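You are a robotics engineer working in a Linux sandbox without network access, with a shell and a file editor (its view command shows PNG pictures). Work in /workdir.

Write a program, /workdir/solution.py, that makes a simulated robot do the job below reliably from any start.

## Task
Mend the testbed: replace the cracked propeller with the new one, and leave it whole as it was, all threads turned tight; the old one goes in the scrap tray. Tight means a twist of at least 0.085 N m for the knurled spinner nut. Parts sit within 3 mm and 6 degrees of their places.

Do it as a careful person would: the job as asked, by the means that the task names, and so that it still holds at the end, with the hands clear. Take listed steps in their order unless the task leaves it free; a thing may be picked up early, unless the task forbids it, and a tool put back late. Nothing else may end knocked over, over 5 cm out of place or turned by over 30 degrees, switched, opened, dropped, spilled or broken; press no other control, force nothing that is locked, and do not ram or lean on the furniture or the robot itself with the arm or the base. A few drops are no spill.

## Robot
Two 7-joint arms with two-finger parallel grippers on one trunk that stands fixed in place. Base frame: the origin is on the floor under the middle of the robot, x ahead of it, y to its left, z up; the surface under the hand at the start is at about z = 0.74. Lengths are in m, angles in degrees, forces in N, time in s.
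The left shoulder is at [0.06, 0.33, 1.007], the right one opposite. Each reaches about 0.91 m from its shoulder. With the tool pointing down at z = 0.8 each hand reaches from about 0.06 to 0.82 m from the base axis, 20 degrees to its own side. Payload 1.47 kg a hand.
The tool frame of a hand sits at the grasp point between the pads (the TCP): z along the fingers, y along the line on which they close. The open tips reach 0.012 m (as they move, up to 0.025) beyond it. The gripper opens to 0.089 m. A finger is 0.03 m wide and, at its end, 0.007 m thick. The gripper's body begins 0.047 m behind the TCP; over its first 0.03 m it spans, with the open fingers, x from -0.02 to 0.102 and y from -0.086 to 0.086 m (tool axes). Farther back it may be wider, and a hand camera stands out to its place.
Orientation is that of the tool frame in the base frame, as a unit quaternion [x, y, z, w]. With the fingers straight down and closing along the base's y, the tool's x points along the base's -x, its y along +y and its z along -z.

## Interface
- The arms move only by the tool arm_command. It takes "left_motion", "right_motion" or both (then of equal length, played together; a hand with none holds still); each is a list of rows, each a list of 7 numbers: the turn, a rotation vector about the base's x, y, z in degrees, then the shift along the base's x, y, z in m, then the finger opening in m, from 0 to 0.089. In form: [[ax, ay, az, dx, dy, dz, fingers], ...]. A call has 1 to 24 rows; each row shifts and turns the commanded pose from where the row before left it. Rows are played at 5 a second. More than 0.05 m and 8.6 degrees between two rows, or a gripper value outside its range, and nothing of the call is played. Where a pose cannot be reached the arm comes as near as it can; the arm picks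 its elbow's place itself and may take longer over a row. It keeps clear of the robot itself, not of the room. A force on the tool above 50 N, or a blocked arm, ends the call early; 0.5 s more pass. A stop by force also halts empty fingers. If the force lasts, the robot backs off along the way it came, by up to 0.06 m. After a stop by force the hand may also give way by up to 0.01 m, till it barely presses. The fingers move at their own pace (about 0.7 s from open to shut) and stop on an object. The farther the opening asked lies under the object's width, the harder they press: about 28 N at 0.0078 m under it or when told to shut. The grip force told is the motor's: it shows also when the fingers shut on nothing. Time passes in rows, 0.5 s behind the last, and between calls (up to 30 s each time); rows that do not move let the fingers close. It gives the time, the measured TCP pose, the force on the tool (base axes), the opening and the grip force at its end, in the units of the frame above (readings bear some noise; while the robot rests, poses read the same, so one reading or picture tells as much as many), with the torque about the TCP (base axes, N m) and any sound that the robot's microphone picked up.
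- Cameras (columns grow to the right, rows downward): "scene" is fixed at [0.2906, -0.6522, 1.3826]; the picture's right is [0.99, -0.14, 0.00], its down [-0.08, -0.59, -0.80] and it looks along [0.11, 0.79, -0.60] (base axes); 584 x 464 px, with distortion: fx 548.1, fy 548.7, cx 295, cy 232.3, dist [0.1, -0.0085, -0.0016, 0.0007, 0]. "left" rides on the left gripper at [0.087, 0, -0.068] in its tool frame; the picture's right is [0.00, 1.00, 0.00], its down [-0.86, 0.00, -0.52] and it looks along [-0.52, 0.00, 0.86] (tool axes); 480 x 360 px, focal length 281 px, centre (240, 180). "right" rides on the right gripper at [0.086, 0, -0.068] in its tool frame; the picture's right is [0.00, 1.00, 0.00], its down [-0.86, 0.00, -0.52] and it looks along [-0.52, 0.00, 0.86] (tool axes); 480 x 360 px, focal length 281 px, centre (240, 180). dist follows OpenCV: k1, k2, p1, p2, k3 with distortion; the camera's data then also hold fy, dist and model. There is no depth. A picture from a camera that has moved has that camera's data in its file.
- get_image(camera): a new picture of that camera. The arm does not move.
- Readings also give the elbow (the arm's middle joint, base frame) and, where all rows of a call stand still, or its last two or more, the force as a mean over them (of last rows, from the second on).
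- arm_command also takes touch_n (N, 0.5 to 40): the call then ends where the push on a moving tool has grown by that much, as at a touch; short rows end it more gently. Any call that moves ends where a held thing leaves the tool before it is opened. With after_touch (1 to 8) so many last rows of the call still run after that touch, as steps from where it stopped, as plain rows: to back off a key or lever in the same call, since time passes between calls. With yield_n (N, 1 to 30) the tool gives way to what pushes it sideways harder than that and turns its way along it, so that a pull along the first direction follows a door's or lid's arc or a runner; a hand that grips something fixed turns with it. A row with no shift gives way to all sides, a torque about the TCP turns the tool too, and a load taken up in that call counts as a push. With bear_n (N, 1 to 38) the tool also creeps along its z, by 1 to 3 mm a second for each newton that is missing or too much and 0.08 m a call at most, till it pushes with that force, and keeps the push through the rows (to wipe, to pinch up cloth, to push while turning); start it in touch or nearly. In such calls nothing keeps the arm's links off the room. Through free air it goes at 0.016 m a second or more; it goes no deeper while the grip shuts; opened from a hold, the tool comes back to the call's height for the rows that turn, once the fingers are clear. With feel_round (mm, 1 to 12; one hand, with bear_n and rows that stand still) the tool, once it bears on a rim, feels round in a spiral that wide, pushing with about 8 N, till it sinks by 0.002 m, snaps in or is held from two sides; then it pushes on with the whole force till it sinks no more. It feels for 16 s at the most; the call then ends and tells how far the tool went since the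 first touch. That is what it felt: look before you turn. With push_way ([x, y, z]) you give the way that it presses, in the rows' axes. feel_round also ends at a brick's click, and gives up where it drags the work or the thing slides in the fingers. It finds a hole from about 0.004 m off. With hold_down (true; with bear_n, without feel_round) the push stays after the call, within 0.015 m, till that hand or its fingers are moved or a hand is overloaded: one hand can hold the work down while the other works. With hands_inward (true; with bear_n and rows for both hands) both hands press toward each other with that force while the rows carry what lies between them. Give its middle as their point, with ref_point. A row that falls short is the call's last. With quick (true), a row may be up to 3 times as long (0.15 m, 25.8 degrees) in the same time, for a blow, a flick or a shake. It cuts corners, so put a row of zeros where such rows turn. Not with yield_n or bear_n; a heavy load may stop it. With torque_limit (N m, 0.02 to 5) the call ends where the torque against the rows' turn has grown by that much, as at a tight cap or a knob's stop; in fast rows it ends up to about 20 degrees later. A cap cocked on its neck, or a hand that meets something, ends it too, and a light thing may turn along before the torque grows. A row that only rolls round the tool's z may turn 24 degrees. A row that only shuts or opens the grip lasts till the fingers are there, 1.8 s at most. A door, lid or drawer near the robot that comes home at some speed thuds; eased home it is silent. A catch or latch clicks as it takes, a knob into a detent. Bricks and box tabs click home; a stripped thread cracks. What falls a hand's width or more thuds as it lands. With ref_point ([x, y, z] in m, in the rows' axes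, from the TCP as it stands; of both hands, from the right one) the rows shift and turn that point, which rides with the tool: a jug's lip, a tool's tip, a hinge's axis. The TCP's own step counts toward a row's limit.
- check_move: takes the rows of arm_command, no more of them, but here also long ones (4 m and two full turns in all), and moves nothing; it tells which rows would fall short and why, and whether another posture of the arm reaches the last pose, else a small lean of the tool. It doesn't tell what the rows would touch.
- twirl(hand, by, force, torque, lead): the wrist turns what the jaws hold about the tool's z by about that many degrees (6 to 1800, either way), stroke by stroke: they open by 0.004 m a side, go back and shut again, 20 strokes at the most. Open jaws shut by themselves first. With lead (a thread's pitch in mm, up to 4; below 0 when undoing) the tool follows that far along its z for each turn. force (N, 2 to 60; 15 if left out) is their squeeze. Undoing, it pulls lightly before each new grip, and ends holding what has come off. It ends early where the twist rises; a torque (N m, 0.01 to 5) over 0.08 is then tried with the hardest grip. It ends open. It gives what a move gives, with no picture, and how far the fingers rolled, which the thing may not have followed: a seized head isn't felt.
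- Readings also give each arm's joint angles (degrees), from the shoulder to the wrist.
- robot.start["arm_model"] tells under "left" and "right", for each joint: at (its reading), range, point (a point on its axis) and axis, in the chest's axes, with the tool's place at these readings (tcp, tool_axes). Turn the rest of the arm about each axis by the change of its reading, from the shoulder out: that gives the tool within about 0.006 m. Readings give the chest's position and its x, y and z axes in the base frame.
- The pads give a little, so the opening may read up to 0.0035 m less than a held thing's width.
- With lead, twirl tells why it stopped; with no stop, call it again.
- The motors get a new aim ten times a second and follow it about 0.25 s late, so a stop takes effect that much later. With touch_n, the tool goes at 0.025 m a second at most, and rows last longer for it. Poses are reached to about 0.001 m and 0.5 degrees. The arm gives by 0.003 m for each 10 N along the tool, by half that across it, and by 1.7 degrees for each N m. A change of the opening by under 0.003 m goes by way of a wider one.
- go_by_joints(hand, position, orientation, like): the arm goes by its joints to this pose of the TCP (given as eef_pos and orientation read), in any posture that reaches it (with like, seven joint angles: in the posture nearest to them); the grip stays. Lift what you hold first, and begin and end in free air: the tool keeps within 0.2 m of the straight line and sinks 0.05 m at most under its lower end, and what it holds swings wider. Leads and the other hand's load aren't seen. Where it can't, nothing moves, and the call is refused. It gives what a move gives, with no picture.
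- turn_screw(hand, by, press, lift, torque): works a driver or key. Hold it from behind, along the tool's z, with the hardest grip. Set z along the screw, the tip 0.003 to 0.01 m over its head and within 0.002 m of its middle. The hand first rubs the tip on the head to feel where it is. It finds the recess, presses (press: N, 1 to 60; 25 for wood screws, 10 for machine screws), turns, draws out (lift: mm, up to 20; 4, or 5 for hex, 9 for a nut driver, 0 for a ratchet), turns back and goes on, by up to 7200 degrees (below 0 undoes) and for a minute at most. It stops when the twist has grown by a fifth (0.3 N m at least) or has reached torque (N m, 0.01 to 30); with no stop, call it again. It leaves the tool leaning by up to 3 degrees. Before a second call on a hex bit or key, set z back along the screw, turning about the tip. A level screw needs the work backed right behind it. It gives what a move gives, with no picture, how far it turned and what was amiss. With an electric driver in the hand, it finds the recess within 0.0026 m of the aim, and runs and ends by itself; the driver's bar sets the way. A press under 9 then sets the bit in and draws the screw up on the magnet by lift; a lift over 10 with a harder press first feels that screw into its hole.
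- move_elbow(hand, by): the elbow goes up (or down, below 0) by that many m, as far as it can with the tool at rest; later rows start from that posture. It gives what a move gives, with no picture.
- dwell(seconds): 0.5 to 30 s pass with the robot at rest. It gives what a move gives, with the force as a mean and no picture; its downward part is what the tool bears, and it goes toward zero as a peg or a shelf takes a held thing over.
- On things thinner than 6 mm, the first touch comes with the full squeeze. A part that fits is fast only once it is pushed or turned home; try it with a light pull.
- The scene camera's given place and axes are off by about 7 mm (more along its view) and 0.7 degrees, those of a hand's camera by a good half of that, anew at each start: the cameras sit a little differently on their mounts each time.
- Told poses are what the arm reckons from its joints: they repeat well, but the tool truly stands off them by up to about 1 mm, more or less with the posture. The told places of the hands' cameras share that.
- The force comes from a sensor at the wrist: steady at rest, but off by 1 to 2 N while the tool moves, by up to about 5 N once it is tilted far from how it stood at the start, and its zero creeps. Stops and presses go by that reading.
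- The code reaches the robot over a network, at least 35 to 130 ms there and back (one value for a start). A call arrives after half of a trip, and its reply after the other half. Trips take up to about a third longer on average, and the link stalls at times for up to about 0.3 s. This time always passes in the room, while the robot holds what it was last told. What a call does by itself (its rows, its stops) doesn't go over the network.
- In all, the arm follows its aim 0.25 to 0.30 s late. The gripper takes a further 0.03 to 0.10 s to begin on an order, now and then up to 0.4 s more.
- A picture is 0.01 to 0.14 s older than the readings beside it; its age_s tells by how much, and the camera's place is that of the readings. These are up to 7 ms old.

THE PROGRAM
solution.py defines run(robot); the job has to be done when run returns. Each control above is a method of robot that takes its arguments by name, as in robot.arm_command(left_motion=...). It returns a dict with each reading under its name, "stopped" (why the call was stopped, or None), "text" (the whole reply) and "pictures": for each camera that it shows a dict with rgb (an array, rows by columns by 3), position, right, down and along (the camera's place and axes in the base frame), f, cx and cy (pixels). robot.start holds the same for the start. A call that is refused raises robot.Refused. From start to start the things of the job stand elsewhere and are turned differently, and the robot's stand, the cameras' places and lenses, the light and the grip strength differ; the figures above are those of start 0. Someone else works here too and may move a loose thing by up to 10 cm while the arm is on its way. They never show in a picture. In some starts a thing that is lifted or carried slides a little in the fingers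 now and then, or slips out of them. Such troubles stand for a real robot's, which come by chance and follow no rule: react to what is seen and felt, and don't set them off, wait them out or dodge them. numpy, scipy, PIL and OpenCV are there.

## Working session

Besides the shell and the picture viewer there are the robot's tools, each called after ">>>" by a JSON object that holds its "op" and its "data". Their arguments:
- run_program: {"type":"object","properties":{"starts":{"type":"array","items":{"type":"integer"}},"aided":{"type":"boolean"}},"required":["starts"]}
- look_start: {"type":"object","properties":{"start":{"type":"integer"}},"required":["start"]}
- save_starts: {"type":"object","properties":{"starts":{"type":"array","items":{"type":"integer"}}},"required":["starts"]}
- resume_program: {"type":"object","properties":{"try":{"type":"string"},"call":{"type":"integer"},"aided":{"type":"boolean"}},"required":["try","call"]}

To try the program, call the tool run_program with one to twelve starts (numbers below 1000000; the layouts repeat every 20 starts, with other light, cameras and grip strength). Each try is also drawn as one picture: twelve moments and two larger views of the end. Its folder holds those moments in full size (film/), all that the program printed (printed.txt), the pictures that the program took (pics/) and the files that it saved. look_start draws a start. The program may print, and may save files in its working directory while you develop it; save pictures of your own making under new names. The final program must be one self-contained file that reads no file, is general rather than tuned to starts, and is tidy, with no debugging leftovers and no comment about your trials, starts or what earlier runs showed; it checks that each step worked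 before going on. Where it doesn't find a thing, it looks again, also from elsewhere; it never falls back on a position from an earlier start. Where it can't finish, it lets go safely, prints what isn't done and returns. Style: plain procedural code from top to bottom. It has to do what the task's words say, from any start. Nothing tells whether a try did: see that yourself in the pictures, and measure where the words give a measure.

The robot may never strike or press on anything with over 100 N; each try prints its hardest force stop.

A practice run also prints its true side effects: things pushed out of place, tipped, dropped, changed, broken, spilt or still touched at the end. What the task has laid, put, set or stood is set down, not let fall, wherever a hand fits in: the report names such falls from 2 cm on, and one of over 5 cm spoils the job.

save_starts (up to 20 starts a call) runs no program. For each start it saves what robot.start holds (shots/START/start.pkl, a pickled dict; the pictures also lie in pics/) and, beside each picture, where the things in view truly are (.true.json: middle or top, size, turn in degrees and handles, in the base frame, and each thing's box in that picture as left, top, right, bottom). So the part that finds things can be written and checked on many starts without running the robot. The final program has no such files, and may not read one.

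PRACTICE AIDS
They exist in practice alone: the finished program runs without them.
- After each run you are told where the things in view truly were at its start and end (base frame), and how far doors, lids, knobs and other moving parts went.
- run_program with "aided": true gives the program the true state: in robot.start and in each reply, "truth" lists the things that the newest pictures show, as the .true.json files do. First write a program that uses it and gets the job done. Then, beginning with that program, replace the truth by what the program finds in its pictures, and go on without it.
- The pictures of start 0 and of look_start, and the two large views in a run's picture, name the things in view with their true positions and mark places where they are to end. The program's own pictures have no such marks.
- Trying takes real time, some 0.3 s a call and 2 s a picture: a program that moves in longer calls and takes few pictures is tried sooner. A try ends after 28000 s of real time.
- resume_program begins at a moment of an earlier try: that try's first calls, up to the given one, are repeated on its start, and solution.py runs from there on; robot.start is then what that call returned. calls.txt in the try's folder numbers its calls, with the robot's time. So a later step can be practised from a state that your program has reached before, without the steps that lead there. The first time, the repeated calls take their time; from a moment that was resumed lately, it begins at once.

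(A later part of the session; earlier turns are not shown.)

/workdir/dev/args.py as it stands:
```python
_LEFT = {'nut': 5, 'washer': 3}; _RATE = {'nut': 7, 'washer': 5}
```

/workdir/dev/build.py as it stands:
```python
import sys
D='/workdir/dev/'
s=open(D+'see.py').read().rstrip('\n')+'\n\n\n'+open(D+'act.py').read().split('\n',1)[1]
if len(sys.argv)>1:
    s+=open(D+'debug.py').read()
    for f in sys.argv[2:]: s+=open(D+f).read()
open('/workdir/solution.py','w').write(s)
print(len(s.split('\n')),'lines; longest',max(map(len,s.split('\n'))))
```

>>> {"op": "run_program", "data": {"starts": [6,7,17,18,12,16,13,19], "aided": true}}

```text
start 6: the program ran to its end; ended at 824 s after 341 calls; force stops 0; side effects: none; picture: runs/024_start6/film.png
truly, at the start (base frame, m): new propeller middle [0.377, -0.058, 0.756], turned -110.0 degrees; thick washer middle [0.513, 0.15, 0.815], turned -90.0 degrees; wire guard middle [0.513, 0.15, 0.833], turned -90.0 degrees; knurled spinner nut middle [0.513, 0.15, 0.83], turned -90.0 degrees; cracked propeller middle [0.513, 0.15, 0.806], turned -90.0 degrees; scrap top [0.548, -0.08, 0.744], turned -90.0 degrees; propeller block middle [0.377, -0.058, 0.748], turned -110.0 degrees; scrap tray middle [0.548, -0.08, 0.751], turned -90.0 degrees; motor carton middle [0.438, -0.29, 0.75], turned -84.0 degrees
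truly, at the end (base frame, m): new propeller middle [0.513, 0.15, 0.806], turned -90.0 degrees; thick washer middle [0.513, 0.15, 0.815], turned -44.0 degrees; wire guard middle [0.512, 0.15, 0.833], turned -90.0 degrees; knurled spinner nut middle [0.513, 0.15, 0.83], turned -133.0 degrees; cracked propeller middle [0.549, -0.079, 0.748], turned -90.0 degrees; teal mailer left front ear middle [0.371, -0.479, 0.741], turned to -0.0 degrees (shut 90.0, open 0.0); teal mailer front wall middle [0.37, -0.58, 0.741], turned to 0.0 degrees (shut 90.0, open 0.0); teal mailer left outer wall middle [0.449, -0.466, 0.741], turned to -0.0 degrees (shut 90.0, open 0.0); teal mailer middle [0.449, -0.58, 0.741], turned -90.0 degrees; teal mailer right front ear middle [0.371, -0.681, 0.741], turned to -0.0 degrees (shut 90.0, open 0.0); teal mailer back wall middle [0.528, -0.58, 0.741], turned to -0.0 degrees (shut 90.0, open 0.0); teal mailer right outer wall middle [0.449, -0.694, 0.741], turned to -0.0 degrees (shut 90.0, open 0.0)
truly, parts that move: teal mailer left front ear turns from 90 (shut) to 0 (open) degrees: -0 at the start, -0 to -0 on the way, -0 at the end; teal mailer left outer wall turns from 90 (shut) to 0 (open) degrees: -0 at the start, -0 to -0 on the way, -0 at the end; teal mailer left wall top turns from 90 (shut) to 0 (open) degrees: -0 at the start, -0 to -0 on the way, -0 at the end; teal mailer left inner wall turns from 90 (shut) to 0 (open) degrees: -0 at the start, -0 to -0 on the way, -0 at the end; teal mailer left back ear turns from 90 (shut) to 0 (open) degrees: 0 at the start, 0 to 0 on the way, 0 at the end; teal mailer back wall turns from 90 (shut) to 0 (open) degrees: -0 at the start, -0 to -0 on the way, -0 at the end; teal mailer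 front wall turns from 90 (shut) to 0 (open) degrees: 0 at the start, 0 to 0 on the way, 0 at the end; teal mailer right front ear turns from 90 (shut) to 0 (open) degrees: -0 at the start, -0 to -0 on the way, -0 at the end
Mishap: the nut has slipped out
Mishap: the washer has slipped out
Mishap: the nut has slipped out
The testbed is mended.

start 7: the program ran to its end; ended at 1037 s after 549 calls; force stops 0; side effects: none; picture: runs/024_start7/film.png
truly, at the start (base frame, m): new propeller middle [0.257, -0.208, 0.756], turned -98.0 degrees; thick washer middle [0.413, 0.0, 0.815], turned -90.0 degrees; wire guard middle [0.413, 0.0, 0.833], turned -90.0 degrees; knurled spinner nut middle [0.413, 0.0, 0.83], turned -90.0 degrees; cracked propeller middle [0.413, 0.0, 0.806], turned -90.0 degrees; scrap top [0.404, -0.219, 0.744], turned -99.0 degrees; scrap tray middle [0.404, -0.219, 0.751], turned -99.0 degrees; propeller block middle [0.257, -0.208, 0.748], turned -98.0 degrees
truly, at the end (base frame, m): new propeller middle [0.413, 0.0, 0.806], turned -90.0 degrees; thick washer middle [0.27, 0.018, 0.744], turned 152.0 degrees; wire guard middle [0.431, 0.215, 0.781], turned -90.0 degrees; knurled spinner nut middle [0.27, 0.067, 0.751], turned 90.0 degrees; cracked propeller middle [0.405, -0.219, 0.748], turned -99.0 degrees; motor carton middle [0.338, -0.44, 0.75], turned -84.0 degrees; teal mailer left inner wall middle [0.349, -0.549, 0.741], turned to -0.0 degrees (shut 90.0, open 0.0); teal mailer left wall top middle [0.349, -0.582, 0.741], turned to -0.0 degrees (shut 90.0, open 0.0); teal mailer left front ear middle [0.271, -0.629, 0.741], turned to -0.0 degrees (shut 90.0, open 0.0); teal mailer left outer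 wall middle [0.349, -0.616, 0.741], turned to -0.0 degrees (shut 90.0, open 0.0); teal mailer left back ear middle [0.426, -0.629, 0.741], turned to 0.0 degrees (shut 90.0, open 0.0); teal mailer front wall middle [0.269, -0.73, 0.741], turned to 0.0 degrees (shut 90.0, open 0.0); teal mailer middle [0.349, -0.73, 0.741], turned -90.0 degrees; propeller block middle [0.257, -0.208, 0.748], turned -98.0 degrees; teal mailer left lid wing middle [0.506, -0.636, 0.741], turned to 0.0 degrees (shut 90.0, open 0.0); scrap tray middle [0.404, -0.219, 0.751], turned -99.0 degrees
truly, parts that move: teal mailer left inner wall turns from 90 (shut) to 0 (open) degrees: -0 at the start, -0 to -0 on the way, -0 at the end; teal mailer left wall top turns from 90 (shut) to 0 (open) degrees: -0 at the start, -0 to -0 on the way, -0 at the end; teal mailer left front ear turns from 90 (shut) to 0 (open) degrees: -0 at the start, -0 to -0 on the way, -0 at the end; teal mailer left outer wall turns from 90 (shut) to 0 (open) degrees: -0 at the start, -0 to -0 on the way, -0 at the end; teal mailer left back ear turns from 90 (shut) to 0 (open) degrees: 0 at the start, 0 to 0 on the way, 0 at the end; teal mailer front wall turns from 90 (shut) to 0 (open) degrees: 0 at the start, 0 to 0 on the way, 0 at the end; teal mailer left lid wing turns from 90 (shut) to 0 (open) degrees: 0 at the start, 0 to 0 on the way, 0 at the end
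Mishap: the nut has slipped out
Mishap: the nut has slipped out
Mishap: the nut has slipped out
Mishap: the nut is not between the fingers
Mishap: the left hand did not get there: out of reach
Mishap: the washer has slipped out
Mishap: the washer has slipped out
Mishap: the washer could not be made out
Mishap: the washer has slipped out
Mishap: the washer has slipped out
Mishap: the left hand did not get there: out of reach
Mishap: the left hand did not get there: out of reach
Mishap: the left hand did not get there: out of reach
Mishap: the left hand did not get there: out of reach
Mishap: the left hand did not get there: out of reach
Mishap: the left hand did not get there: out of reach
Mishap: the left hand did not get there: out of reach
Mishap: the left hand did not get there: out of reach
Mishap: the left hand did not get there: out of reach
Mishap: the left hand did not get there: out of reach
Stopped: a step failed again and again. Not done: fit the new propeller, the washer and the nut; fit the guard.

start 17: the program ran to its end; ended at 910 s after 436 calls; force stops 0; side effects: none; picture: runs/024_start17/film.png
truly, at the start (base frame, m): new propeller middle [0.346, 0.055, 0.756], turned -103.0 degrees; thick washer middle [0.513, 0.15, 0.815], turned -90.0 degrees; wire guard middle [0.513, 0.15, 0.833], turned -90.0 degrees; knurled spinner nut middle [0.513, 0.15, 0.83], turned -90.0 degrees; cracked propeller middle [0.513, 0.15, 0.806], turned -90.0 degrees; scrap top [0.548, -0.08, 0.744], turned -90.0 degrees; propeller block middle [0.346, 0.055, 0.748], turned -103.0 degrees; scrap tray middle [0.548, -0.08, 0.751], turned -90.0 degrees; motor carton middle [0.438, -0.29, 0.75], turned -84.0 degrees
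truly, at the end (base frame, m): thick washer middle [0.513, 0.15, 0.815], turned -90.0 degrees; wire guard middle [0.653, 0.389, 0.781], turned -90.0 degrees; knurled spinner nut middle [0.371, 0.199, 0.751], turned -47.0 degrees; cracked propeller middle [0.513, 0.15, 0.806], turned -90.0 degrees; teal mailer left front ear middle [0.371, -0.479, 0.741], turned to -0.0 degrees (shut 90.0, open 0.0); teal mailer front wall middle [0.37, -0.58, 0.741], turned to 0.0 degrees (shut 90.0, open 0.0); teal mailer left outer wall middle [0.449, -0.466, 0.741], turned to -0.0 degrees (shut 90.0, open 0.0); teal mailer left wall top middle [0.449, -0.432, 0.741], turned to -0.0 degrees (shut 90.0, open 0.0); green plug middle [0.41, 0.62, 0.746], turned -180.0 degrees; teal mailer left inner wall middle [0.449, -0.399, 0.741], turned to -0.0 degrees (shut 90.0, open 0.0); teal mailer middle [0.449, -0.58, 0.741], turned -90.0 degrees; blue plug middle [0.465, 0.587, 0.746], turned -180.0 degrees; teal mailer right front ear middle [0.371, -0.681, 0.741], turned to -0.0 degrees (shut 90.0, open 0.0); motor carton middle [0.438, -0.29, 0.75], turned -84.0 degrees; teal mailer left back ear middle [0.527, -0.479, 0.741], turned to 0.0 degrees (shut 90.0, open 0.0); teal mailer back wall middle [0.528, -0.58, 0.741], turned to -0.0 degrees (shut 90.0, open 0.0)
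truly, parts that move: teal mailer left front ear turns from 90 (shut) to 0 (open) degrees: -0 at the start, -0 to -0 on the way, -0 at the end; teal mailer left outer wall turns from 90 (shut) to 0 (open) degrees: -0 at the start, -0 to -0 on the way, -0 at the end; teal mailer left wall top turns from 90 (shut) to 0 (open) degrees: -0 at the start, -0 to -0 on the way, -0 at the end; teal mailer left inner wall turns from 90 (shut) to 0 (open) degrees: -0 at the start, -0 to -0 on the way, -0 at the end; teal mailer left back ear turns from 90 (shut) to 0 (open) degrees: 0 at the start, 0 to 0 on the way, 0 at the end; teal mailer back wall turns from 90 (shut) to 0 (open) degrees: -0 at the start, -0 to -0 on the way, -0 at the end; teal mailer front wall turns from 90 (shut) to 0 (open) degrees: 0 at the start, 0 to 0 on the way, 0 at the end; teal mailer right front ear turns from 90 (shut) to 0 (open) degrees: -0 at the start, -0 to -0 on the way, -0 at the end
Mishap: the nut has slipped out
Mishap: the nut has slipped out
Mishap: the nut has slipped out
Mishap: the nut has slipped out
Mishap: the nut has slipped out
Mishap: the washer has slipped out
Mishap: the washer was not found
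Mishap: the washer was not found
Mishap: the washer was not found
Mishap: the washer was not found
Mishap: the washer was not found
Mishap: the washer was not found
Mishap: the washer was not found
Mishap: the washer was not found
Mishap: the left hand met something on its way
Stopped: a step failed again and again. Not done: take off guard, nut and washer; lay the cracked propeller in the tray; fit the new propeller, the washer and the nut; fit the guard.

start 18: the program ran to its end; ended at 1147 s after 520 calls; force stops 0; side effects: none; picture: runs/024_start18/film.png
truly, at the start (base frame, m): new propeller middle [0.454, -0.136, 0.756], turned -121.0 degrees; thick washer middle [0.563, 0.1, 0.815], turned -90.0 degrees; wire guard middle [0.563, 0.1, 0.833], turned -90.0 degrees; knurled spinner nut middle [0.563, 0.1, 0.83], turned -90.0 degrees; cracked propeller middle [0.563, 0.1, 0.806], turned -90.0 degrees; scrap top [0.598, -0.13, 0.744], turned -90.0 degrees; propeller block middle [0.454, -0.136, 0.748], turned -121.0 degrees; scrap tray middle [0.598, -0.13, 0.751], turned -90.0 degrees; motor carton middle [0.488, -0.34, 0.75], turned -84.0 degrees
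truly, at the end (base frame, m): new propeller middle [0.563, 0.1, 0.806], turned -90.0 degrees; thick washer middle [0.563, 0.1, 0.815], turned 88.0 degrees; wire guard middle [0.563, 0.1, 0.833], turned -90.0 degrees; knurled spinner nut middle [0.563, 0.1, 0.83], turned -160.0 degrees; cracked propeller middle [0.598, -0.129, 0.748], turned -90.0 degrees; scrap top [0.598, -0.13, 0.744], turned -90.0 degrees; teal mailer left front ear middle [0.421, -0.529, 0.741], turned to -0.0 degrees (shut 90.0, open 0.0); teal mailer front wall middle [0.42, -0.63, 0.741], turned to 0.0 degrees (shut 90.0, open 0.0); teal mailer left wall top middle [0.499, -0.482, 0.741], turned to -0.0 degrees (shut 90.0, open 0.0); teal mailer left inner wall middle [0.499, -0.449, 0.741], turned to -0.0 degrees (shut 90.0, open 0.0); teal mailer left outer wall middle [0.499, -0.516, 0.741], turned to -0.0 degrees (shut 90.0, open 0.0); motor carton middle [0.488, -0.34, 0.75], turned -84.0 degrees; teal mailer middle [0.499, -0.63, 0.741], turned -90.0 degrees; teal mailer right front ear middle [0.421, -0.731, 0.741], turned to -0.0 degrees (shut 90.0, open 0.0)
truly, parts that move: teal mailer left front ear turns from 90 (shut) to 0 (open) degrees: -0 at the start, -0 to -0 on the way, -0 at the end; teal mailer front wall turns from 90 (shut) to 0 (open) degrees: 0 at the start, 0 to 0 on the way, 0 at the end; teal mailer left wall top turns from 90 (shut) to 0 (open) degrees: -0 at the start, -0 to -0 on the way, -0 at the end; teal mailer left inner wall turns from 90 (shut) to 0 (open) degrees: -0 at the start, -0 to -0 on the way, -0 at the end; teal mailer left outer wall turns from 90 (shut) to 0 (open) degrees: -0 at the start, -0 to -0 on the way, -0 at the end; teal mailer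 right front ear turns from 90 (shut) to 0 (open) degrees: -0 at the start, -0 to -0 on the way, -0 at the end; teal mailer left back ear turns from 90 (shut) to 0 (open) degrees: 0 at the start, 0 to 0 on the way, 0 at the end; teal mailer left lid wing turns from 90 (shut) to 0 (open) degrees: 0 at the start, 0 to 0 on the way, 0 at the end
Mishap: the nut has slipped out
Mishap: the nut is not between the fingers
Mishap: the nut has slipped out
Mishap: the nut is not between the fingers
Mishap: the nut is not between the fingers
Mishap: the nut has slipped out
Mishap: the nut has slipped out
Mishap: the washer has slipped out
The testbed is mended.

start 12: the program ran to its end; ended at 1055 s after 467 calls; force stops 0; side effects: none; picture: runs/024_start12/film.png
truly, at the start (base frame, m): new propeller middle [0.36, -0.041, 0.756], turned -82.0 degrees; thick washer middle [0.513, 0.05, 0.815], turned -90.0 degrees; wire guard middle [0.513, 0.05, 0.833], turned -90.0 degrees; knurled spinner nut middle [0.513, 0.05, 0.83], turned -90.0 degrees; cracked propeller middle [0.513, 0.05, 0.806], turned -90.0 degrees; scrap top [0.548, -0.18, 0.744], turned -90.0 degrees; propeller block middle [0.36, -0.041, 0.748], turned -82.0 degrees; scrap tray middle [0.548, -0.18, 0.751], turned -90.0 degrees
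truly, at the end (base frame, m): new propeller middle [0.513, 0.05, 0.806], turned -90.0 degrees; thick washer middle [0.513, 0.05, 0.815], turned 90.0 degrees; wire guard middle [0.513, 0.05, 0.833], turned -90.0 degrees; knurled spinner nut middle [0.513, 0.05, 0.83], turned 128.0 degrees; cracked propeller middle [0.548, -0.18, 0.748], turned -90.0 degrees; scrap top [0.548, -0.18, 0.744], turned -90.0 degrees; teal mailer left front ear middle [0.371, -0.579, 0.741], turned to -0.0 degrees (shut 90.0, open 0.0); motor carton middle [0.438, -0.39, 0.75], turned -84.0 degrees; teal mailer left inner wall middle [0.449, -0.499, 0.741], turned to -0.0 degrees (shut 90.0, open 0.0); teal mailer left wall top middle [0.449, -0.532, 0.741], turned to -0.0 degrees (shut 90.0, open 0.0); teal mailer left outer wall middle [0.449, -0.566, 0.741], turned to -0.0 degrees (shut 90.0, open 0.0); teal mailer front wall middle [0.369, -0.68, 0.741], turned to 0.0 degrees (shut 90.0, open 0.0); teal mailer middle [0.449, -0.68, 0.741], turned -90.0 degrees; teal mailer left back ear middle [0.526, -0.579, 0.741], turned to 0.0 degrees (shut 90.0, open 0.0)
truly, parts that move: teal mailer left front ear turns from 90 (shut) to 0 (open) degrees: -0 at the start, -0 to -0 on the way, -0 at the end; teal mailer left inner wall turns from 90 (shut) to 0 (open) degrees: -0 at the start, -0 to -0 on the way, -0 at the end; teal mailer left wall top turns from 90 (shut) to 0 (open) degrees: -0 at the start, -0 to -0 on the way, -0 at the end; teal mailer left outer wall turns from 90 (shut) to 0 (open) degrees: -0 at the start, -0 to -0 on the way, -0 at the end; teal mailer front wall turns from 90 (shut) to 0 (open) degrees: 0 at the start, 0 to 0 on the way, 0 at the end; teal mailer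 left back ear turns from 90 (shut) to 0 (open) degrees: 0 at the start, 0 to 0 on the way, 0 at the end; teal mailer left lid wing turns from 90 (shut) to 0 (open) degrees: 0 at the start, 0 to 0 on the way, 0 at the end
Mishap: the washer has slipped out
Mishap: the washer has slipped out
Mishap: the washer has slipped out
Mishap: the washer is not between the fingers
Mishap: the nut has slipped out
Mishap: the nut has slipped out
Mishap: the nut has slipped out
Mishap: the nut has slipped out
Mishap: the nut has slipped out
The testbed is mended.

start 16: the program ran to its end; ended at 1087 s after 526 calls; force stops 0; side effects: none; picture: runs/024_start16/film.png
truly, at the start (base frame, m): new propeller middle [0.334, -0.216, 0.756], turned -84.0 degrees; thick washer middle [0.413, 0.0, 0.815], turned -90.0 degrees; wire guard middle [0.413, 0.0, 0.833], turned -90.0 degrees; knurled spinner nut middle [0.413, 0.0, 0.83], turned -90.0 degrees; cracked propeller middle [0.413, 0.0, 0.806], turned -90.0 degrees; scrap top [0.448, -0.23, 0.744], turned -90.0 degrees; scrap tray middle [0.448, -0.23, 0.751], turned -90.0 degrees; propeller block middle [0.334, -0.216, 0.748], turned -84.0 degrees; testbed leaflet middle [0.637, 0.014, 0.873], turned -89.0 degrees; motor carton middle [0.338, -0.44, 0.75], turned -84.0 degrees
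truly, at the end (base frame, m): new propeller middle [0.413, 0.0, 0.806], turned -90.0 degrees; thick washer middle [0.413, 0.0, 0.815], turned 141.0 degrees; wire guard middle [0.413, 0.0, 0.833], turned -90.0 degrees; knurled spinner nut middle [0.413, 0.0, 0.83], turned -22.0 degrees; cracked propeller middle [0.451, -0.229, 0.748], turned -91.0 degrees; scrap top [0.45, -0.23, 0.744], turned -90.0 degrees; motor carton middle [0.338, -0.44, 0.75], turned -84.0 degrees; teal mailer left inner wall middle [0.349, -0.549, 0.741], turned to -0.0 degrees (shut 90.0, open 0.0); teal mailer left wall top middle [0.349, -0.582, 0.741], turned to -0.0 degrees (shut 90.0, open 0.0); teal mailer left front ear middle [0.271, -0.629, 0.741], turned to -0.0 degrees (shut 90.0, open 0.0); teal mailer left outer wall middle [0.349, -0.616, 0.741], turned to -0.0 degrees (shut 90.0, open 0.0); yellow plug middle [0.475, 0.42, 0.746], turned -180.0 degrees; teal mailer left back ear middle [0.427, -0.629, 0.741], turned to 0.0 degrees (shut 90.0, open 0.0); teal mailer front wall middle [0.27, -0.73, 0.741], turned to 0.0 degrees (shut 90.0, open 0.0); teal mailer middle [0.349, -0.73, 0.741], turned -90.0 degrees; propeller block middle [0.334, -0.216, 0.748], turned -84.0 degrees
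truly, parts that move: teal mailer left inner wall turns from 90 (shut) to 0 (open) degrees: -0 at the start, -0 to -0 on the way, -0 at the end; teal mailer front wall turns from 90 (shut) to 0 (open) degrees: 0 at the start, 0 to 0 on the way, 0 at the end; teal mailer left lid wing turns from 90 (shut) to 0 (open) degrees: 0 at the start, 0 to 0 on the way, 0 at the end; teal mailer left wall top turns from 90 (shut) to 0 (open) degrees: -0 at the start, -0 to -0 on the way, -0 at the end; teal mailer left front ear turns from 90 (shut) to 0 (open) degrees: -0 at the start, -0 to -0 on the way, -0 at the end; teal mailer left outer wall turns from 90 (shut) to 0 (open) degrees: -0 at the start, -0 to -0 on the way, -0 at the end; teal mailer left back ear turns from 90 (shut) to 0 (open) degrees: 0 at the start, 0 to 0 on the way, 0 at the end
Mishap: the nut has slipped out
Mishap: the nut has slipped out
Mishap: the nut has slipped out
Mishap: the nut has slipped out
Mishap: the washer has slipped out
Mishap: the washer has slipped out
Mishap: the washer has slipped out
Mishap: the nut has slipped out
The testbed is mended.

start 13: the program ran to its end; ended at 1366 s after 802 calls; force stops 0; side effects: none; picture: runs/024_start13/film.png
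truly, at the start (base frame, m): new propeller middle [0.266, -0.04, 0.756], turned -118.0 degrees; thick washer middle [0.413, 0.15, 0.815], turned -90.0 degrees; wire guard middle [0.413, 0.15, 0.833], turned -90.0 degrees; knurled spinner nut middle [0.413, 0.15, 0.83], turned -90.0 degrees; cracked propeller middle [0.413, 0.15, 0.806], turned -90.0 degrees; scrap top [0.448, -0.08, 0.744], turned -90.0 degrees; testbed leaflet middle [0.679, 0.169, 0.873], turned -86.0 degrees; yellow plug middle [0.475, 0.57, 0.746], turned 180.0 degrees; scrap tray middle [0.448, -0.08, 0.751], turned -90.0 degrees; propeller block middle [0.266, -0.04, 0.748], turned -118.0 degrees; blue plug middle [0.365, 0.587, 0.746], turned 180.0 degrees; red plug middle [0.42, 0.632, 0.746], turned 180.0 degrees; green plug middle [0.31, 0.62, 0.746], turned 180.0 degrees; motor carton middle [0.338, -0.29, 0.75], turned -84.0 degrees
truly, at the end (base frame, m): knurled spinner nut middle [0.272, 0.2, 0.749], turned 135.0 degrees; teal mailer left front ear middle [0.271, -0.479, 0.741], turned to -0.0 degrees (shut 90.0, open 0.0); teal mailer left outer wall middle [0.349, -0.466, 0.741], turned to -0.0 degrees (shut 90.0, open 0.0); teal mailer left wall top middle [0.349, -0.432, 0.741], turned to -0.0 degrees (shut 90.0, open 0.0); teal mailer front wall middle [0.269, -0.58, 0.741], turned to 0.0 degrees (shut 90.0, open 0.0); teal mailer left inner wall middle [0.349, -0.399, 0.741], turned to -0.0 degrees (shut 90.0, open 0.0); teal mailer middle [0.349, -0.58, 0.741], turned -90.0 degrees; teal mailer left back ear middle [0.426, -0.479, 0.741], turned to 0.0 degrees (shut 90.0, open 0.0); teal mailer back wall middle [0.428, -0.58, 0.741], turned to -0.0 degrees (shut 90.0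, open 0.0); teal mailer right front ear middle [0.271, -0.681, 0.741], turned to -0.0 degrees (shut 90.0, open 0.0); teal mailer right outer wall middle [0.349, -0.694, 0.741], turned to -0.0 degrees (shut 90.0, open 0.0); teal mailer lid middle [0.506, -0.58, 0.741], turned to -0.0 degrees (shut 90.0, open 0.0); teal mailer right back ear middle [0.426, -0.681, 0.741], turned to 0.0 degrees (shut 90.0, open 0.0); teal mailer right wall top middle [0.349, -0.728, 0.741], turned to -0.0 degrees (shut 90.0, open 0.0); teal mailer right inner wall middle [0.349, -0.761, 0.741], turned to -0.0 degrees (shut 90.0, open 0.0)
truly, parts that move: teal mailer left wall top turns from 90 (shut) to 0 (open) degrees: -0 at the start, -0 to -0 on the way, -0 at the end; teal mailer left inner wall turns from 90 (shut) to 0 (open) degrees: -0 at the start, -0 to -0 on the way, -0 at the end; teal mailer left lid wing turns from 90 (shut) to 0 (open) degrees: 0 at the start, 0 to 0 on the way, 0 at the end; teal mailer left front ear turns from 90 (shut) to 0 (open) degrees: -0 at the start, -0 to -0 on the way, -0 at the end; teal mailer left outer wall turns from 90 (shut) to 0 (open) degrees: -0 at the start, -0 to -0 on the way, -0 at the end; teal mailer front wall turns from 90 (shut) to 0 (open) degrees: 0 at the start, 0 to 0 on the way, 0 at the end; teal mailer left back ear turns from 90 (shut) to 0 (open) degrees: 0 at the start, 0 to 0 on the way, 0 at the end; teal mailer back wall turns from 90 (shut) to 0 (open) degrees: -0 at the start, -0 to -0 on the way, -0 at the end
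Mishap: the washer has slipped out
Mishap: the washer has slipped out
Mishap: the washer has slipped out
Mishap: the nut has slipped out
Mishap: the nut has slipped out
Mishap: the nut has slipped out
Mishap: the nut is not between the fingers
Mishap: the nut does not stand
Mishap: the nut is not between the fingers
Mishap: the nut does not stand
Mishap: the nut is not between the fingers
Mishap: the nut is not between the fingers
Mishap: the nut is not between the fingers
Stopped: a step failed again and again. Not done: fit the new propeller, the washer and the nut; fit the guard.

start 19: the program ran to its end; ended at 1080 s after 495 calls; force stops 0; side effects: none; picture: runs/024_start19/film.png
truly, at the start (base frame, m): new propeller middle [0.344, -0.111, 0.756], turned -107.0 degrees; thick washer middle [0.463, 0.1, 0.815], turned -90.0 degrees; wire guard middle [0.463, 0.1, 0.833], turned -90.0 degrees; knurled spinner nut middle [0.463, 0.1, 0.83], turned -90.0 degrees; cracked propeller middle [0.463, 0.1, 0.806], turned -90.0 degrees; scrap top [0.466, -0.133, 0.744], turned 110.0 degrees; propeller block middle [0.344, -0.111, 0.748], turned -107.0 degrees; scrap tray middle [0.466, -0.133, 0.751], turned 110.0 degrees; motor carton middle [0.388, -0.34, 0.75], turned -84.0 degrees
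truly, at the end (base frame, m): new propeller middle [0.463, 0.1, 0.806], turned -90.0 degrees; thick washer middle [0.463, 0.099, 0.815], turned 111.0 degrees; wire guard middle [0.463, 0.1, 0.833], turned -90.0 degrees; knurled spinner nut middle [0.463, 0.1, 0.83], turned 82.0 degrees; teal mailer left front ear middle [0.321, -0.529, 0.741], turned to -0.0 degrees (shut 90.0, open 0.0); green plug middle [0.36, 0.57, 0.746], turned 180.0 degrees; teal mailer left wall top middle [0.399, -0.482, 0.741], turned to -0.0 degrees (shut 90.0, open 0.0); teal mailer left inner wall middle [0.399, -0.449, 0.741], turned to -0.0 degrees (shut 90.0, open 0.0); teal mailer left outer wall middle [0.399, -0.516, 0.741], turned to -0.0 degrees (shut 90.0, open 0.0); blue plug middle [0.415, 0.537, 0.746], turned 180.0 degrees; teal mailer front wall middle [0.319, -0.63, 0.741], turned to 0.0 degrees (shut 90.0, open 0.0); teal mailer middle [0.399, -0.63, 0.741], turned -90.0 degrees; teal mailer left back ear middle [0.476, -0.529, 0.741], turned to 0.0 degrees (shut 90.0, open 0.0); red plug middle [0.47, 0.582, 0.746], turned 180.0 degrees; yellow plug middle [0.525, 0.52, 0.746], turned 180.0 degrees; teal mailer back wall middle [0.478, -0.63, 0.741], turned to -0.0 degrees (shut 90.0, open 0.0)
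truly, parts that move: teal mailer left inner wall turns from 90 (shut) to 0 (open) degrees: -0 at the start, -0 to -0 on the way, -0 at the end; teal mailer left lid wing turns from 90 (shut) to 0 (open) degrees: 0 at the start, 0 to 0 on the way, 0 at the end; teal mailer left wall top turns from 90 (shut) to 0 (open) degrees: -0 at the start, -0 to -0 on the way, -0 at the end; teal mailer left outer wall turns from 90 (shut) to 0 (open) degrees: -0 at the start, -0 to -0 on the way, -0 at the end; teal mailer left front ear turns from 90 (shut) to 0 (open) degrees: -0 at the start, -0 to -0 on the way, -0 at the end; teal mailer front wall turns from 90 (shut) to 0 (open) degrees: 0 at the start, 0 to 0 on the way, 0 at the end; teal mailer left back ear turns from 90 (shut) to 0 (open) degrees: 0 at the start, 0 to 0 on the way, 0 at the end; teal mailer back wall turns from 90 (shut) to 0 (open) degrees: -0 at the start, -0 to -0 on the way, -0 at the end
Mishap: the nut has slipped out
Mishap: the nut has slipped out
Mishap: the nut has slipped out
Mishap: the nut has slipped out
Mishap: the washer has slipped out
Mishap: the washer has slipped out
Mishap: the washer has slipped out
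Mishap: the nut has slipped out
The testbed is mended.
```

```bash
cd /workdir
grep -h "DROP\|LANDED" runs/024_start*/out.txt | awk '{$1="";print}' | paste -s -d' ' | sed 's/ *DROP/\nDROP/g' | sed 's/LANDED [a-z]*/->/' | sort | cut -c1-110
```

```text
DROP nut at [-103.4 22.6 104.1]  -> [-121.9 -2.9 9. ] yaw -141.0 tilt 90
DROP nut at [-105.6 23.1 115.3]  -> [-84.9 17.1 21. ] yaw 118.0 tilt 0
DROP nut at [-109.2 94.2 67.8]  -> [-175.9 60.2 9. ] yaw -149.0 tilt 89
DROP nut at [-109.5 94.3 45.5]
DROP nut at [-110.3 34.8 105.2]  -> [-93.2 29.6 21. ] yaw -174.0 tilt 0
DROP nut at [-111.4 20.3 103.3]  -> [-128.2 22.6 11. ] yaw -141.0 tilt 0
DROP nut at [-121. 27.9 80.9]  -> [-123.6 29.2 11. ] yaw 118.0 tilt 0
DROP nut at [-122.6 27.4 37.5]  -> [-122.6 28.2 11. ] yaw 110.0 tilt 0
DROP nut at [-126.6 53.4 112.2]  -> [-142.1 47.8 9. ] yaw -105.0 tilt 90
DROP nut at [-127.4 22.2 37.4]  -> [-129.2 21.6 11. ] yaw -140.0 tilt 0
DROP nut at [-128.1 52.3 78.8]  -> [-164.9 82.1 9. ] yaw -163.0 tilt 90
DROP nut at [-130.8 37.6 106.2]  -> [-112.8 31.6 11. ] yaw -157.0 tilt 0
DROP nut at [-133.3 46.7 45.5]  -> [-155.1 37.8 9. ] yaw -107.0 tilt 89
DROP nut at [-140.1 32. 114.5]  -> [-122.6 28.2 11. ] yaw 120.0 tilt 0
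DROP nut at [-142.1 36.2 61.1]  -> [-142.8 36.6 11. ] yaw 117.0 tilt 0
DROP nut at [-142.1 36.5 70. ]  -> [-142.8 35.6 11. ] yaw 113.0 tilt 0
DROP nut at [-142.2 48.6 37.2]  -> [-142.2 48.5 11. ] yaw 161.0 tilt 0
DROP nut at [-142.5 55.6 92.5]  -> [-141. 53.2 11. ] yaw 158.0 tilt 0
DROP nut at [-142.6 52.6 59.7]  -> [-140. 51.2 11. ] yaw 138.0 tilt 0
DROP nut at [-143.6 36.9 59.4]  -> [-143.8 35.6 11. ] yaw 103.0 tilt 0
DROP nut at [-143.7 48.4 70.8]  -> [-144. 47.9 11. ] yaw -178.0 tilt 0
DROP nut at [-143.9 50.8 103.1]  -> [-144.9 49.1 11. ] yaw -103.0 tilt 0
DROP nut at [-148.4 43. 79.6]  -> [-121. 99.2 9. ] yaw 177.0 tilt 90
DROP nut at [-149.5 42.9 79.8]  -> [-98.9 99.2 9. ] yaw -58.0 tilt 90
DROP nut at [-159.3 -12.2 70.6]  -> [-159.6 -12.8 11. ] yaw 116.0 tilt 0
DROP nut at [-161.1 67.6 114.8]  -> [-117.1 -52.2 9. ] yaw -143.0 tilt 89
DROP nut at [-165. 58.1 37.1]  -> [-165.1 57.2 11. ] yaw -65.0 tilt 0
DROP nut at [-165.5 9.2 112.2]  -> [-115.1 -28.2 9. ] yaw -121.0 tilt 90
DROP nut at [-181. 71.9 79. ]  -> [-151.9 -33.8 9. ] yaw -155.0 tilt 89
DROP nut at [-23.4 5.6 113.9]  -> [-169. 17.2 9. ] yaw 156.0 tilt 90
DROP nut at [-32.8 7.5 114.7]  -> [-157.9 63.2 9. ] yaw 68.0 tilt 90
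DROP nut at [-43.1 15.6 102.4]  -> [-62.2 23.6 21. ] yaw 129.0 tilt 0
DROP nut at [-58.3 13. 115. ]  -> [-37.8 8.6 21. ] yaw 119.0 tilt 0
DROP nut at [-75.4 27. 102.3]  -> [-153.1 7.8 9. ] yaw -93.0 tilt 90
DROP nut at [-82.3 17.9 114. ]  -> [-67.7 15.8 21. ] yaw 121.0 tilt 0
DROP nut at [-88.3 113. 112.8]  -> [-142. 76.2 9. ] yaw 178.0 tilt 89
DROP nut at [-93.4 30.6 92. ]  -> [-167.2 29.6 11. ] yaw -170.0 tilt 0
DROP washer at [ 0.2 -0.2 109.3]  -> [ 0.2 -0.4 75. ] yaw -90.0 tilt 0
DROP washer at [-107.2 -2.3 103.4]  -> [-110.2 -2.6 4. ] yaw -77.0 tilt 0
DROP washer at [-111.6 -2.4 115.1]  -> [-111.2 -3.6 4. ] yaw -34.0 tilt 0
DROP washer at [-113.3 70.1 114.4]  -> [-114.2 71.6 4. ] yaw 180.0 tilt 0
DROP washer at [-123.8 25.3 81.4]  -> [-124.3 25.3 4. ] yaw -119.0 tilt 0
DROP washer at [-139.3 31.8 106.1]  -> [-123.3 24.3 4. ] yaw -90.0 tilt 0
DROP washer at [-140.6 91.4 106. ]  -> [-140.2 74.6 4. ] yaw -90.0 tilt 0
DROP washer at [-140.8 72.3 108. ]  -> [-113.2 70.6 4. ] yaw -160.0 tilt 0
DROP washer at [-142. 17.9 81. ]  -> [-142.4 16.4 4. ] yaw -95.0 tilt 0
DROP washer at [-144.9 6.3 106.6]  -> [-141.3 19.3 4. ] yaw -173.0 tilt 0
DROP washer at [-148.3 5.5 105.9]  -> [-143.4 18.4 4. ] yaw -92.0 tilt 0
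DROP washer at [-149.7 4.5 104.2]  -> [-151.4 4.4 4. ] yaw -106.0 tilt 0
DROP washer at [-150. 5.6 105.8]  -> [-146. 16.2 4. ] yaw -91.0 tilt 0
DROP washer at [-153.1 -2.8 114. ]  -> [-152.6 -2.9 4. ] yaw -89.0 tilt 0
DROP washer at [-154.8 -4.2 37.6]  -> [-154.2 -4.6 4. ] yaw -90.0 tilt 0
DROP washer at [-155.4 -5.4 48.9]  -> [-155.1 -7.2 4. ] yaw 95.0 tilt 0
DROP washer at [-162.8 8.3 107.1]  -> [-155.1 -6.2 4. ] yaw 92.0 tilt 0
DROP washer at [-164.8 13. 106.2]  -> [-152.1 21.8 4. ] yaw -89.0 tilt 0
```

```bash
cd /workdir; f(){ grep -v "axis v\|recover\|set_down\|insert\|grasp\|free_spots\|screw_on" $1 | sed "s/; the commanded.*//; s/  */ /g" | cut -c1-190; }; echo == 7; f runs/024_start7/out.txt | awk '$1>880' | head -16; echo == 17; f runs/024_start17/out.txt | grep -A12 "DROP washer" | head -16; grep -A1 free_spots runs/024_start17/out.txt | head -2; f runs/024_start17/out.txt | tail -7; echo == 13; f runs/024_start13/out.txt | grep -B14 -m1 "does not stand"
```

```text
== 7
 884.9 find v453 scrap tray (0.4046 -0.2183 0.7399 y80.8 t0.3) err [ 0.6 0.7 -0.1] y-0.2 q 0.98 0.2s
 891.8 find v458 cracked propeller (0.4130 0.0003 0.8023 y90.0 t0.4) err [-0. 0.3 0.3] y-0.0 q 0.86 0.5s
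 896.6 hand v462 cracked propeller d [-0.1 -0.2 -0.6] [-0.2 -0.4 -0.2] q 0.77 (0.4129 0.0002 0.8027 y-90.0 t0.5) err [-0.1 0.2 0.7] y-0.0
 905.7 find v468 scrap tray (0.4044 -0.2184 0.7399 y80.8 t0.3) err [ 0.4 0.6 -0.1] y-0.2 q 0.80 0.2s
 912.8 hand v472 cracked propeller d [ 0.1 0.2 -0.6] [-0.2 0.2 -0.3] q 0.70 (0.4050 -0.2187 0.7739 y-98.8 t0.3) err [1. 0.3 0.9] y0.2
 917.8 #475 arm_command [0.4049, -0.2185, 0.7702] w 0.0143 F [-0.1, 0.1, 0.9] ['stopped in row 9 (right hand): touch'] 
 920.6 find v479 cracked propeller (0.4052 -0.2186 0.7443 y80.8 t0.1) err [0.2 0.4 0.3] y-0.2 q 0.82 0.4s
 926.8 find v484 scrap tray (0.4043 -0.2182 0.7401 y80.8 t0.5) err [0.3 0.8 0.1] y-0.2 q 0.79 0.2s
 935.5 find v489 new propeller (0.2572 -0.2082 0.7518 y82.3 t0.3) err [ 0.2 -0.2 -0.2] y0.3 q 0.81 0.5s
 940.4 hand v493 new propeller d [-0.3 -0.5 0. ] [-0. 0.3 -0.2] q 0.73 (0.2572 -0.2082 0.7521 y-97.7 t0.3) err [ 0.2 -0.2 0.1] y0.3
 952.0 hand v500 new propeller d [-0.3 0.1 -0.1] [-0.4 0.1 -0.1] q 0.71 (0.4132 0.0011 0.8433 y-89.8 t0.2) err [0.2 0.1 0.3] y0.2
 955.4 hand v504 new propeller d [ 0.1 0. -0.2] [-0.1 0.2 -0. ] q 0.71 (0.4141 0.0010 0.8317 y-89.8 t0.5) err [ 0.1 -0. 0.7] y0.2
 962.1 #507 arm_command [0.4139, 0.0005, 0.8286] w 0.0143 F [-0.2, -0.1, 1.4] ['stopped in row 22 (right hand): touch'] 
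 964.9 find v511 new propeller (0.4136 0.0004 0.8024 y-89.9 t0.4) err [0.6 0.4 0.4] y0.1 q 0.87 0.4s
 964.9 #511 withdraw right
 976.2 #515 arm_command [0.2723, 0.1643, 0.9839] w 0.0323 F [-0.3, -1.0, 0.0] ['left hand out of reach, approached as far as the arm can: row 9 (row 9: joint 2, 7 at its end (1 is at the sho
== 17
 502.9 DROP washer at [ 0.2 -0.2 109.3]
 504.6 PRINT Mishap: the washer has slipped out
 511.7 #210 search left washer
 515.4 find v214 washer None q 0.00 1.1s
 519.6 find v217 washer None q 0.00 0.9s
 524.3 find v220 washer None q 0.00 0.9s
 528.1 find v223 washer None q 0.00 0.9s
 534.9 find v227 washer None q 0.00 0.9s
 540.7 find v230 washer None q 0.00 0.9s
 540.7 PRINT Mishap: the washer was not found
 545.8 #232 search left washer
 549.6 find v235 washer None q 0.00 0.9s
 554.3 find v238 washer None q 0.00 0.9s
  16.2 #14 free_spots left  
  19.5    -> [ 20. 215.] 2689 [-102.   186.9] [140.  239.1]
 899.0 #430 arm_command [0.6945, 0.5313, 0.9398] w 0.0312 F [-1.1, -0.5, 2.1] ['stopped in row 4 (left hand): touch'] 
 899.0 PRINT Mishap: the left hand met something on its way
 899.0 PRINT Stopped: a step failed again and again. Not done: take off guard, nut and washer; lay the cracked propeller in the tray; fit the new propeller, the washer and the nut; fit the g
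 899.0 #430 let_go left
 902.5 #432 withdraw left
 905.6 #433 let_go right
 909.0 #435 withdraw right
== 13
 913.2 -> [-155. 39.1] 524 [-178.7 -25. ] [-141.1 169.1]
 924.7 #495 arm_command [0.2576, 0.1883, 0.7667] w 0.0244 F [-0.2, 0.0, -0.6] ['stopped in row 11 (left hand): touch'] 
 925.7 way yaw 165 room 12 off 0
 938.7 find v501 nut (0.2672 0.1859 0.7488 y-12.0 t90.0) err [10.2 -2.1 11.8] y-0.0 TRUE [0.257, 0.188, 0.749] y-107.0 t89 q 0.84 0.1s
 938.7 LANDED nut [-155.1 37.8 9. ] yaw -107.0 tilt 89
 938.7 way yaw 168 room 12 off 0
 943.2 hand v505 nut d [-0.5 -0. 0. ] [ 0. 0. -0.] q 0.56 (0.2669 0.1858 0.7486 y38.7 t89.9) err [ 9.9 -2.2 11.6] y-0.3 TRUE [0.257, 0.188, 0.749] y-107.0 t89
 951.5 -> [-143. 49.] 865 [-177. -25.] [-140.9 75. ]
 962.2 #516 arm_command [0.2689, 0.1982, 0.7666] w 0.0168 F [0.0, 0.1, -0.2] ['stopped in row 11 (left hand): touch'] 
 963.1 way yaw 45 room 14 off 0
 965.0 find v520 nut (0.2623 0.1918 0.7488 y-135.3 t90.0) err [-8.7 -8.2 12.8] y-0.3 TRUE [0.271, 0.2, 0.749] y135.0 t90 q 0.88 0.1s
 969.4 hand v524 nut d [0. 0. 0.] [ 0. 0. -0.] q 0.73 (0.2622 0.1912 0.7486 y82.4 t90.2) err [-8.8 -8.8 12.6] y0.4 TRUE [0.271, 0.2, 0.749] y135.0 t90
 976.9 -> [-143. 49.] 847 [-177. -23.] [-140.9 77. ]
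 987.5 #535 arm_command [0.2693, 0.1982, 0.7669] w 0.0168 F [0.2, 0.2, 0.2] ['stopped in row 11 (left hand): touch'] 
 988.5 PRINT Mishap: the nut does not stand
```

```bash
cd /workdir; f(){ grep -v "axis v\|recover\|set_down\|insert\|grasp\|free_spots\|screw_on" $1 | sed "s/; the commanded.*//; s/  */ /g" | cut -c1-$2; }; echo == 7; f runs/024_start7/out.txt 330 | awk '$1>965' | head -7; grep -B3 "#[0-9]* withdraw left" runs/024_start7/out.txt | head -4 | cut -c1-160; echo == 17; f runs/024_start17/out.txt 150 | grep -v "None q\|search\|not found" | awk '$1>540' | head -8; echo == 13; f runs/024_start13/out.txt 170 | awk '$1>740 && $1<913' | grep -v "^ *[0-9.]* -> \|touch'" | head -30; echo; grep -h -B3 "not between\|made out" runs/024_start{18,12,7}/out.txt | grep -v "grasp\|axis\|PRINT" | sed 's/  */ /g' | cut -c1-150
```

```text
== 7
 976.2 #515 arm_command [0.2723, 0.1643, 0.9839] w 0.0323 F [-0.3, -1.0, 0.0] ['left hand out of reach, approached as far as the arm can: row 9 (row 9: joint 2, 7 at its end (1 is at the shoulder); short by 0.006 m and 0.0 degrees)'] 
 976.2 miss [ -2.8 -146.7 -43.9] [-0.4 -0. -0.2] F [-0.3, -1.0, 0.0] goal (0.2695 0.0176 0.9400 y45.0 t0.0) [89, 118, -152, 137, 58, 151, 176]
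 976.2 PRINT Mishap: the left hand did not get there: out of reach
 981.4 #518 arm_command [0.2725, 0.1635, 0.9848] w 0.0316 F [-0.3, -0.8, 0.0] ['left hand out of reach, approached as far as the arm can: row 1 (row 1: joint 2, 7 at its end (1 is at the shoulder); short by 0.037 m and 0.0 degrees)'] 
 981.4 miss [ -3. -145.9 -44.8] [-0. 0.1 -0. ] F [-0.3, -0.8, 0.0] goal (0.2695 0.0176 0.9400 y45.0 t0.0) [89, 118, -152, 137, 58, 151, 176]
 981.4 PRINT Mishap: the left hand did not get there: out of reach
 986.6 #521 arm_command [0.2728, 0.1615, 0.9847] w 0.032 F [-0.2, -0.9, -0.1] ['left hand out of reach, approached as far as the arm can: row 1 (row 1: joint 2, 7 at its end (1 is at the shoulder); short by 0.037 m and 0.0 degrees)'] 
 834.2    #419 arm_command [0.2699, 0.0178, 0.7677] w 0.0173 F [-0.2, -0.7, 0.3] ['stopped in row 10 (left hand): touch'] 
 835.2    way yaw 45 room 12 off 0
 846.3    find v425 washer (0.2695 0.0176 0.7400 y90.0 t0.0) err [-0.5 -0.4  0. ] y0.0 q 0.97 0.1s
 846.3 #425 withdraw left
== 17
 777.1 find v369 washer (0.4662 0.3006 0.7400 y0.0 t0.0) err [-46.8 150.6 -71. ] y0.0 q 0.75 1.0s
 777.1 LANDED washer [ 0.2 -0.4 75. ] yaw -90.0 tilt 0
 793.4 find v377 guard (0.4533 0.3509 0.7392 y87.8 t0.6) err [ 0.3 0.9 -0.8] y-0.2 q 0.58 2.0s
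 802.0 find v381 guard (0.4527 0.3497 0.7404 y88.0 t0.2) err [-0.3 -0.3 0.4] y-0.0 q 0.59 1.5s
 808.2 hand v385 guard d [0.5 0. 0.6] [-0. 0.1 0.2] q 0.49 (0.4525 0.3495 0.7401 y87.8 t0.4) err [-0.5 -0.5 0.1] y-0.2
 822.8 hand v392 guard d [0.5 0.1 0.6] [ 0. -0.1 0.1] q 0.50 (0.6522 0.3879 0.7687 y89.8 t0.3) err [ 0.2 -0.1 1.7] y-0.2
 828.8 #395 arm_command [0.6523, 0.3894, 0.8299] w 0.024 F [-0.2, -0.7, 0.0] ['stopped in row 11 (left hand): touch'] 
 832.8 find v399 guard (0.6525 0.3895 0.7411 y89.8 t0.1) err [-0.5 0.5 1.1] y-0.2 q 0.62 1.4s
== 13
 745.4 #384 leaning left 
 746.7 check ['left hand would fall short: row 1, 2 (row 1: joint 2, 4 at its end (1 is at the shoulder); short by 0.002 m and 34.0 degrees; another posture of the arm re
 748.1 #387 arm_command [0.261, 0.2077, 0.8735] w 0.0201 F [0.7, 0.1, -0.8] ['heard: thud'] 
 748.1 DROP nut at [-161.1 67.6 114.8]
 749.7 PRINT Mishap: the nut has slipped out
 756.4 #391 search left nut
 760.4 find v395 nut None q 0.00 0.3s
 764.4 find v398 nut (0.3008 0.0895 0.7488 y-50.8 t90.0) err [ 5.8 -8.5 11.8] y0.2 TRUE [0.295, 0.098, 0.749] y-143.0 t89 q 0.78 0.3s
 764.4 LANDED nut [-117.1 -52.2 9. ] yaw -143.0 tilt 89
 764.4 way yaw -171 room 9 off 8
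 775.9 find v403 nut (0.3012 0.0899 0.7488 y-47.9 t90.0) err [ 6.2 -8.1 11.8] y0.1 TRUE [0.295, 0.098, 0.749] y-143.0 t89 q 0.84 0.1s
 775.9 way yaw 12 room 9 off 8
 790.7 find v408 nut (0.3014 0.0886 0.7488 y-49.6 t90.0) err [ 6.4 -9.4 11.8] y0.4 TRUE [0.295, 0.098, 0.749] y-143.0 t89 q 0.93 0.1s
 790.7 way yaw 10 room 10 off 8
 795.3 hand v412 nut d [-0.3 -0.6 0. ] [-0. -0. -0.] q 0.55 (0.3012 0.0885 0.7480 y21.1 t90.0) err [ 6.2 -9.5 11. ] y0.1 TRUE [0.295, 0.098, 0.749] y-143.0 t89
 815.7 way yaw 165 room 12 off 0
 828.7 find v429 nut (0.2847 0.2028 0.7488 y-13.6 t90.0) err [ 9.7 -2.2 12.8] y0.4 TRUE [0.275, 0.205, 0.749] y-104.0 t90 q 0.84 0.1s
 828.7 way yaw 166 room 12 off 0
 833.2 hand v433 nut d [ 3.4 0. -4. ] [ 0. -0. 0.] q 0.39 (0.2890 0.2031 0.7529 y24.2 t89.9) err [14. -1.9 16.9] y0.2 TRUE [0.275, 0.205, 0.749] y-104.0 t90
 833.2 PRINT Mishap: the nut is not between the fingers
 839.8 way yaw 46 room 9 off 0
 852.5 find v441 nut (0.2851 0.2024 0.7488 y-12.9 t90.0) err [10.1 -2.6 12.8] y0.1 TRUE [0.275, 0.205, 0.749] y-104.0 t90 q 0.96 0.1s
 852.5 way yaw 47 room 8 off 0
 856.9 hand v445 nut d [-0.2 -0.4 0. ] [ 0. -0. -0.] q 0.71 (0.2853 0.2021 0.7483 y-178.4 t90.2) err [10.3 -2.9 12.3] y-0.4 TRUE [0.275, 0.205, 0.749] y-104.0 t90
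 861.6 DROP nut at [-126.6 53.4 112.2]
 863.2 miss [-0.5 -0.9 -0.2] [-0.2 -0.3 0. ] F [0.2, 0.1, -1.1] goal (0.2762 0.2043 0.8705 y47.2 t0.1) [30, -39, 0, 167, 0, 52, -103]
 874.6 way yaw 45 room 12 off 0
 876.5 find v460 nut (0.2803 0.1951 0.7488 y-14.6 t90.0) err [10.3 -2.9 12.8] y0.4 TRUE [0.27, 0.198, 0.749] y-105.0 t90 q 0.95 0.1s
 876.5 LANDED nut [-142.1 47.8 9. ] yaw -105.0 tilt 90
 876.5 way yaw 45 room 11 off 0

 262.6 way yaw -113 room 12 off 5
 275.7 find v073 nut (0.3891 0.1054 0.7488 y-113.0 t90.0) err [ -3.9 -11.6 12.8] y0.0 TRUE [0.393, 0.117, 0.749] y156.0 t90 q 0.91 0.1s
 280.3 hand v077 nut d [-4. 0. 4.] [ 0. -0. 0.] q 0.34 (0.3885 0.1014 0.7455 y16.2 t90.1) err [ -4.5 -15.6 9.5] y0.2 TRUE [0.393, 0.117, 0.749] y156.0
--
 411.0 find v153 nut (0.4964 0.2387 0.7488 y96.6 t90.0) err [-0.6 9.7 12.8] y-0.4 TRUE [0.497, 0.229, 0.749] y-173.0 t90 q 0.88 0.1s
 411.0 way yaw -98 room 13 off 0
 415.5 hand v157 nut d [ 3.9 -1. -4. ] [ 0. 0. -0.] q 0.48 (0.4977 0.2431 0.7530 y137.3 t89.8) err [ 0.7 14.1 17. ] y0.3 TRUE [0.497, 0.229, 0.749] y-
--
 422.4 way yaw 97 room 3 off 5
 436.2 find v165 nut (0.4949 0.2398 0.7488 y97.3 t90.0) err [-2.1 10.8 12.8] y0.3 TRUE [0.497, 0.229, 0.749] y-173.0 t90 q 0.89 0.1s
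 440.8 hand v169 nut d [-6.8 0. 4. ] [ 0. -0. -0.] q 0.50 (0.4935 0.2456 0.7450 y137.4 t89.8) err [-3.5 16.6 9. ] y0.4 TRUE [0.497, 0.229, 0.749] y-17
--
 394.2 way yaw 15 room -2 off 0
 397.9 #147 arm_command [0.3998, 0.1215, 0.7748] w 0.032 F [0.1, -0.3, 0.6] ['stopped in row 9 (left hand): touch'] 
 400.0 hand v150 washer d [ 0. -0. 10.5] [-0. -0. -0.] q 0.87 (0.4007 0.1213 0.7395 y14.7 t0.3) err [ 1.7 -0.7 -0.5] y-0.3
--
 438.1 find v185 nut (0.2650 -0.0427 0.7488 y-68.5 t90.0) err [ 4. -9.7 11.8] y0.5 TRUE [0.261, -0.033, 0.749] y-155.0 t89 q 0.91 0.1s
 438.1 way yaw 111 room 12 off 0
 442.6 hand v189 nut d [-3.7 0. 4. ] [-0. 0. -0.] q 0.49 (0.2642 -0.0393 0.7447 y-139.7 t90.0) err [ 3.2 -6.3 7.7] y0.3 TRUE [0.261, -0.033, 0.749] y-
--
 698.5 way yaw 90 room 3 off 0
 710.4 find v345 washer (0.2880 0.0263 0.7400 y0.0 t0.0) err [0. 0.3 0. ] y0.0 q 0.94 0.1s
 710.4 way yaw 180 room 3 off 0
```

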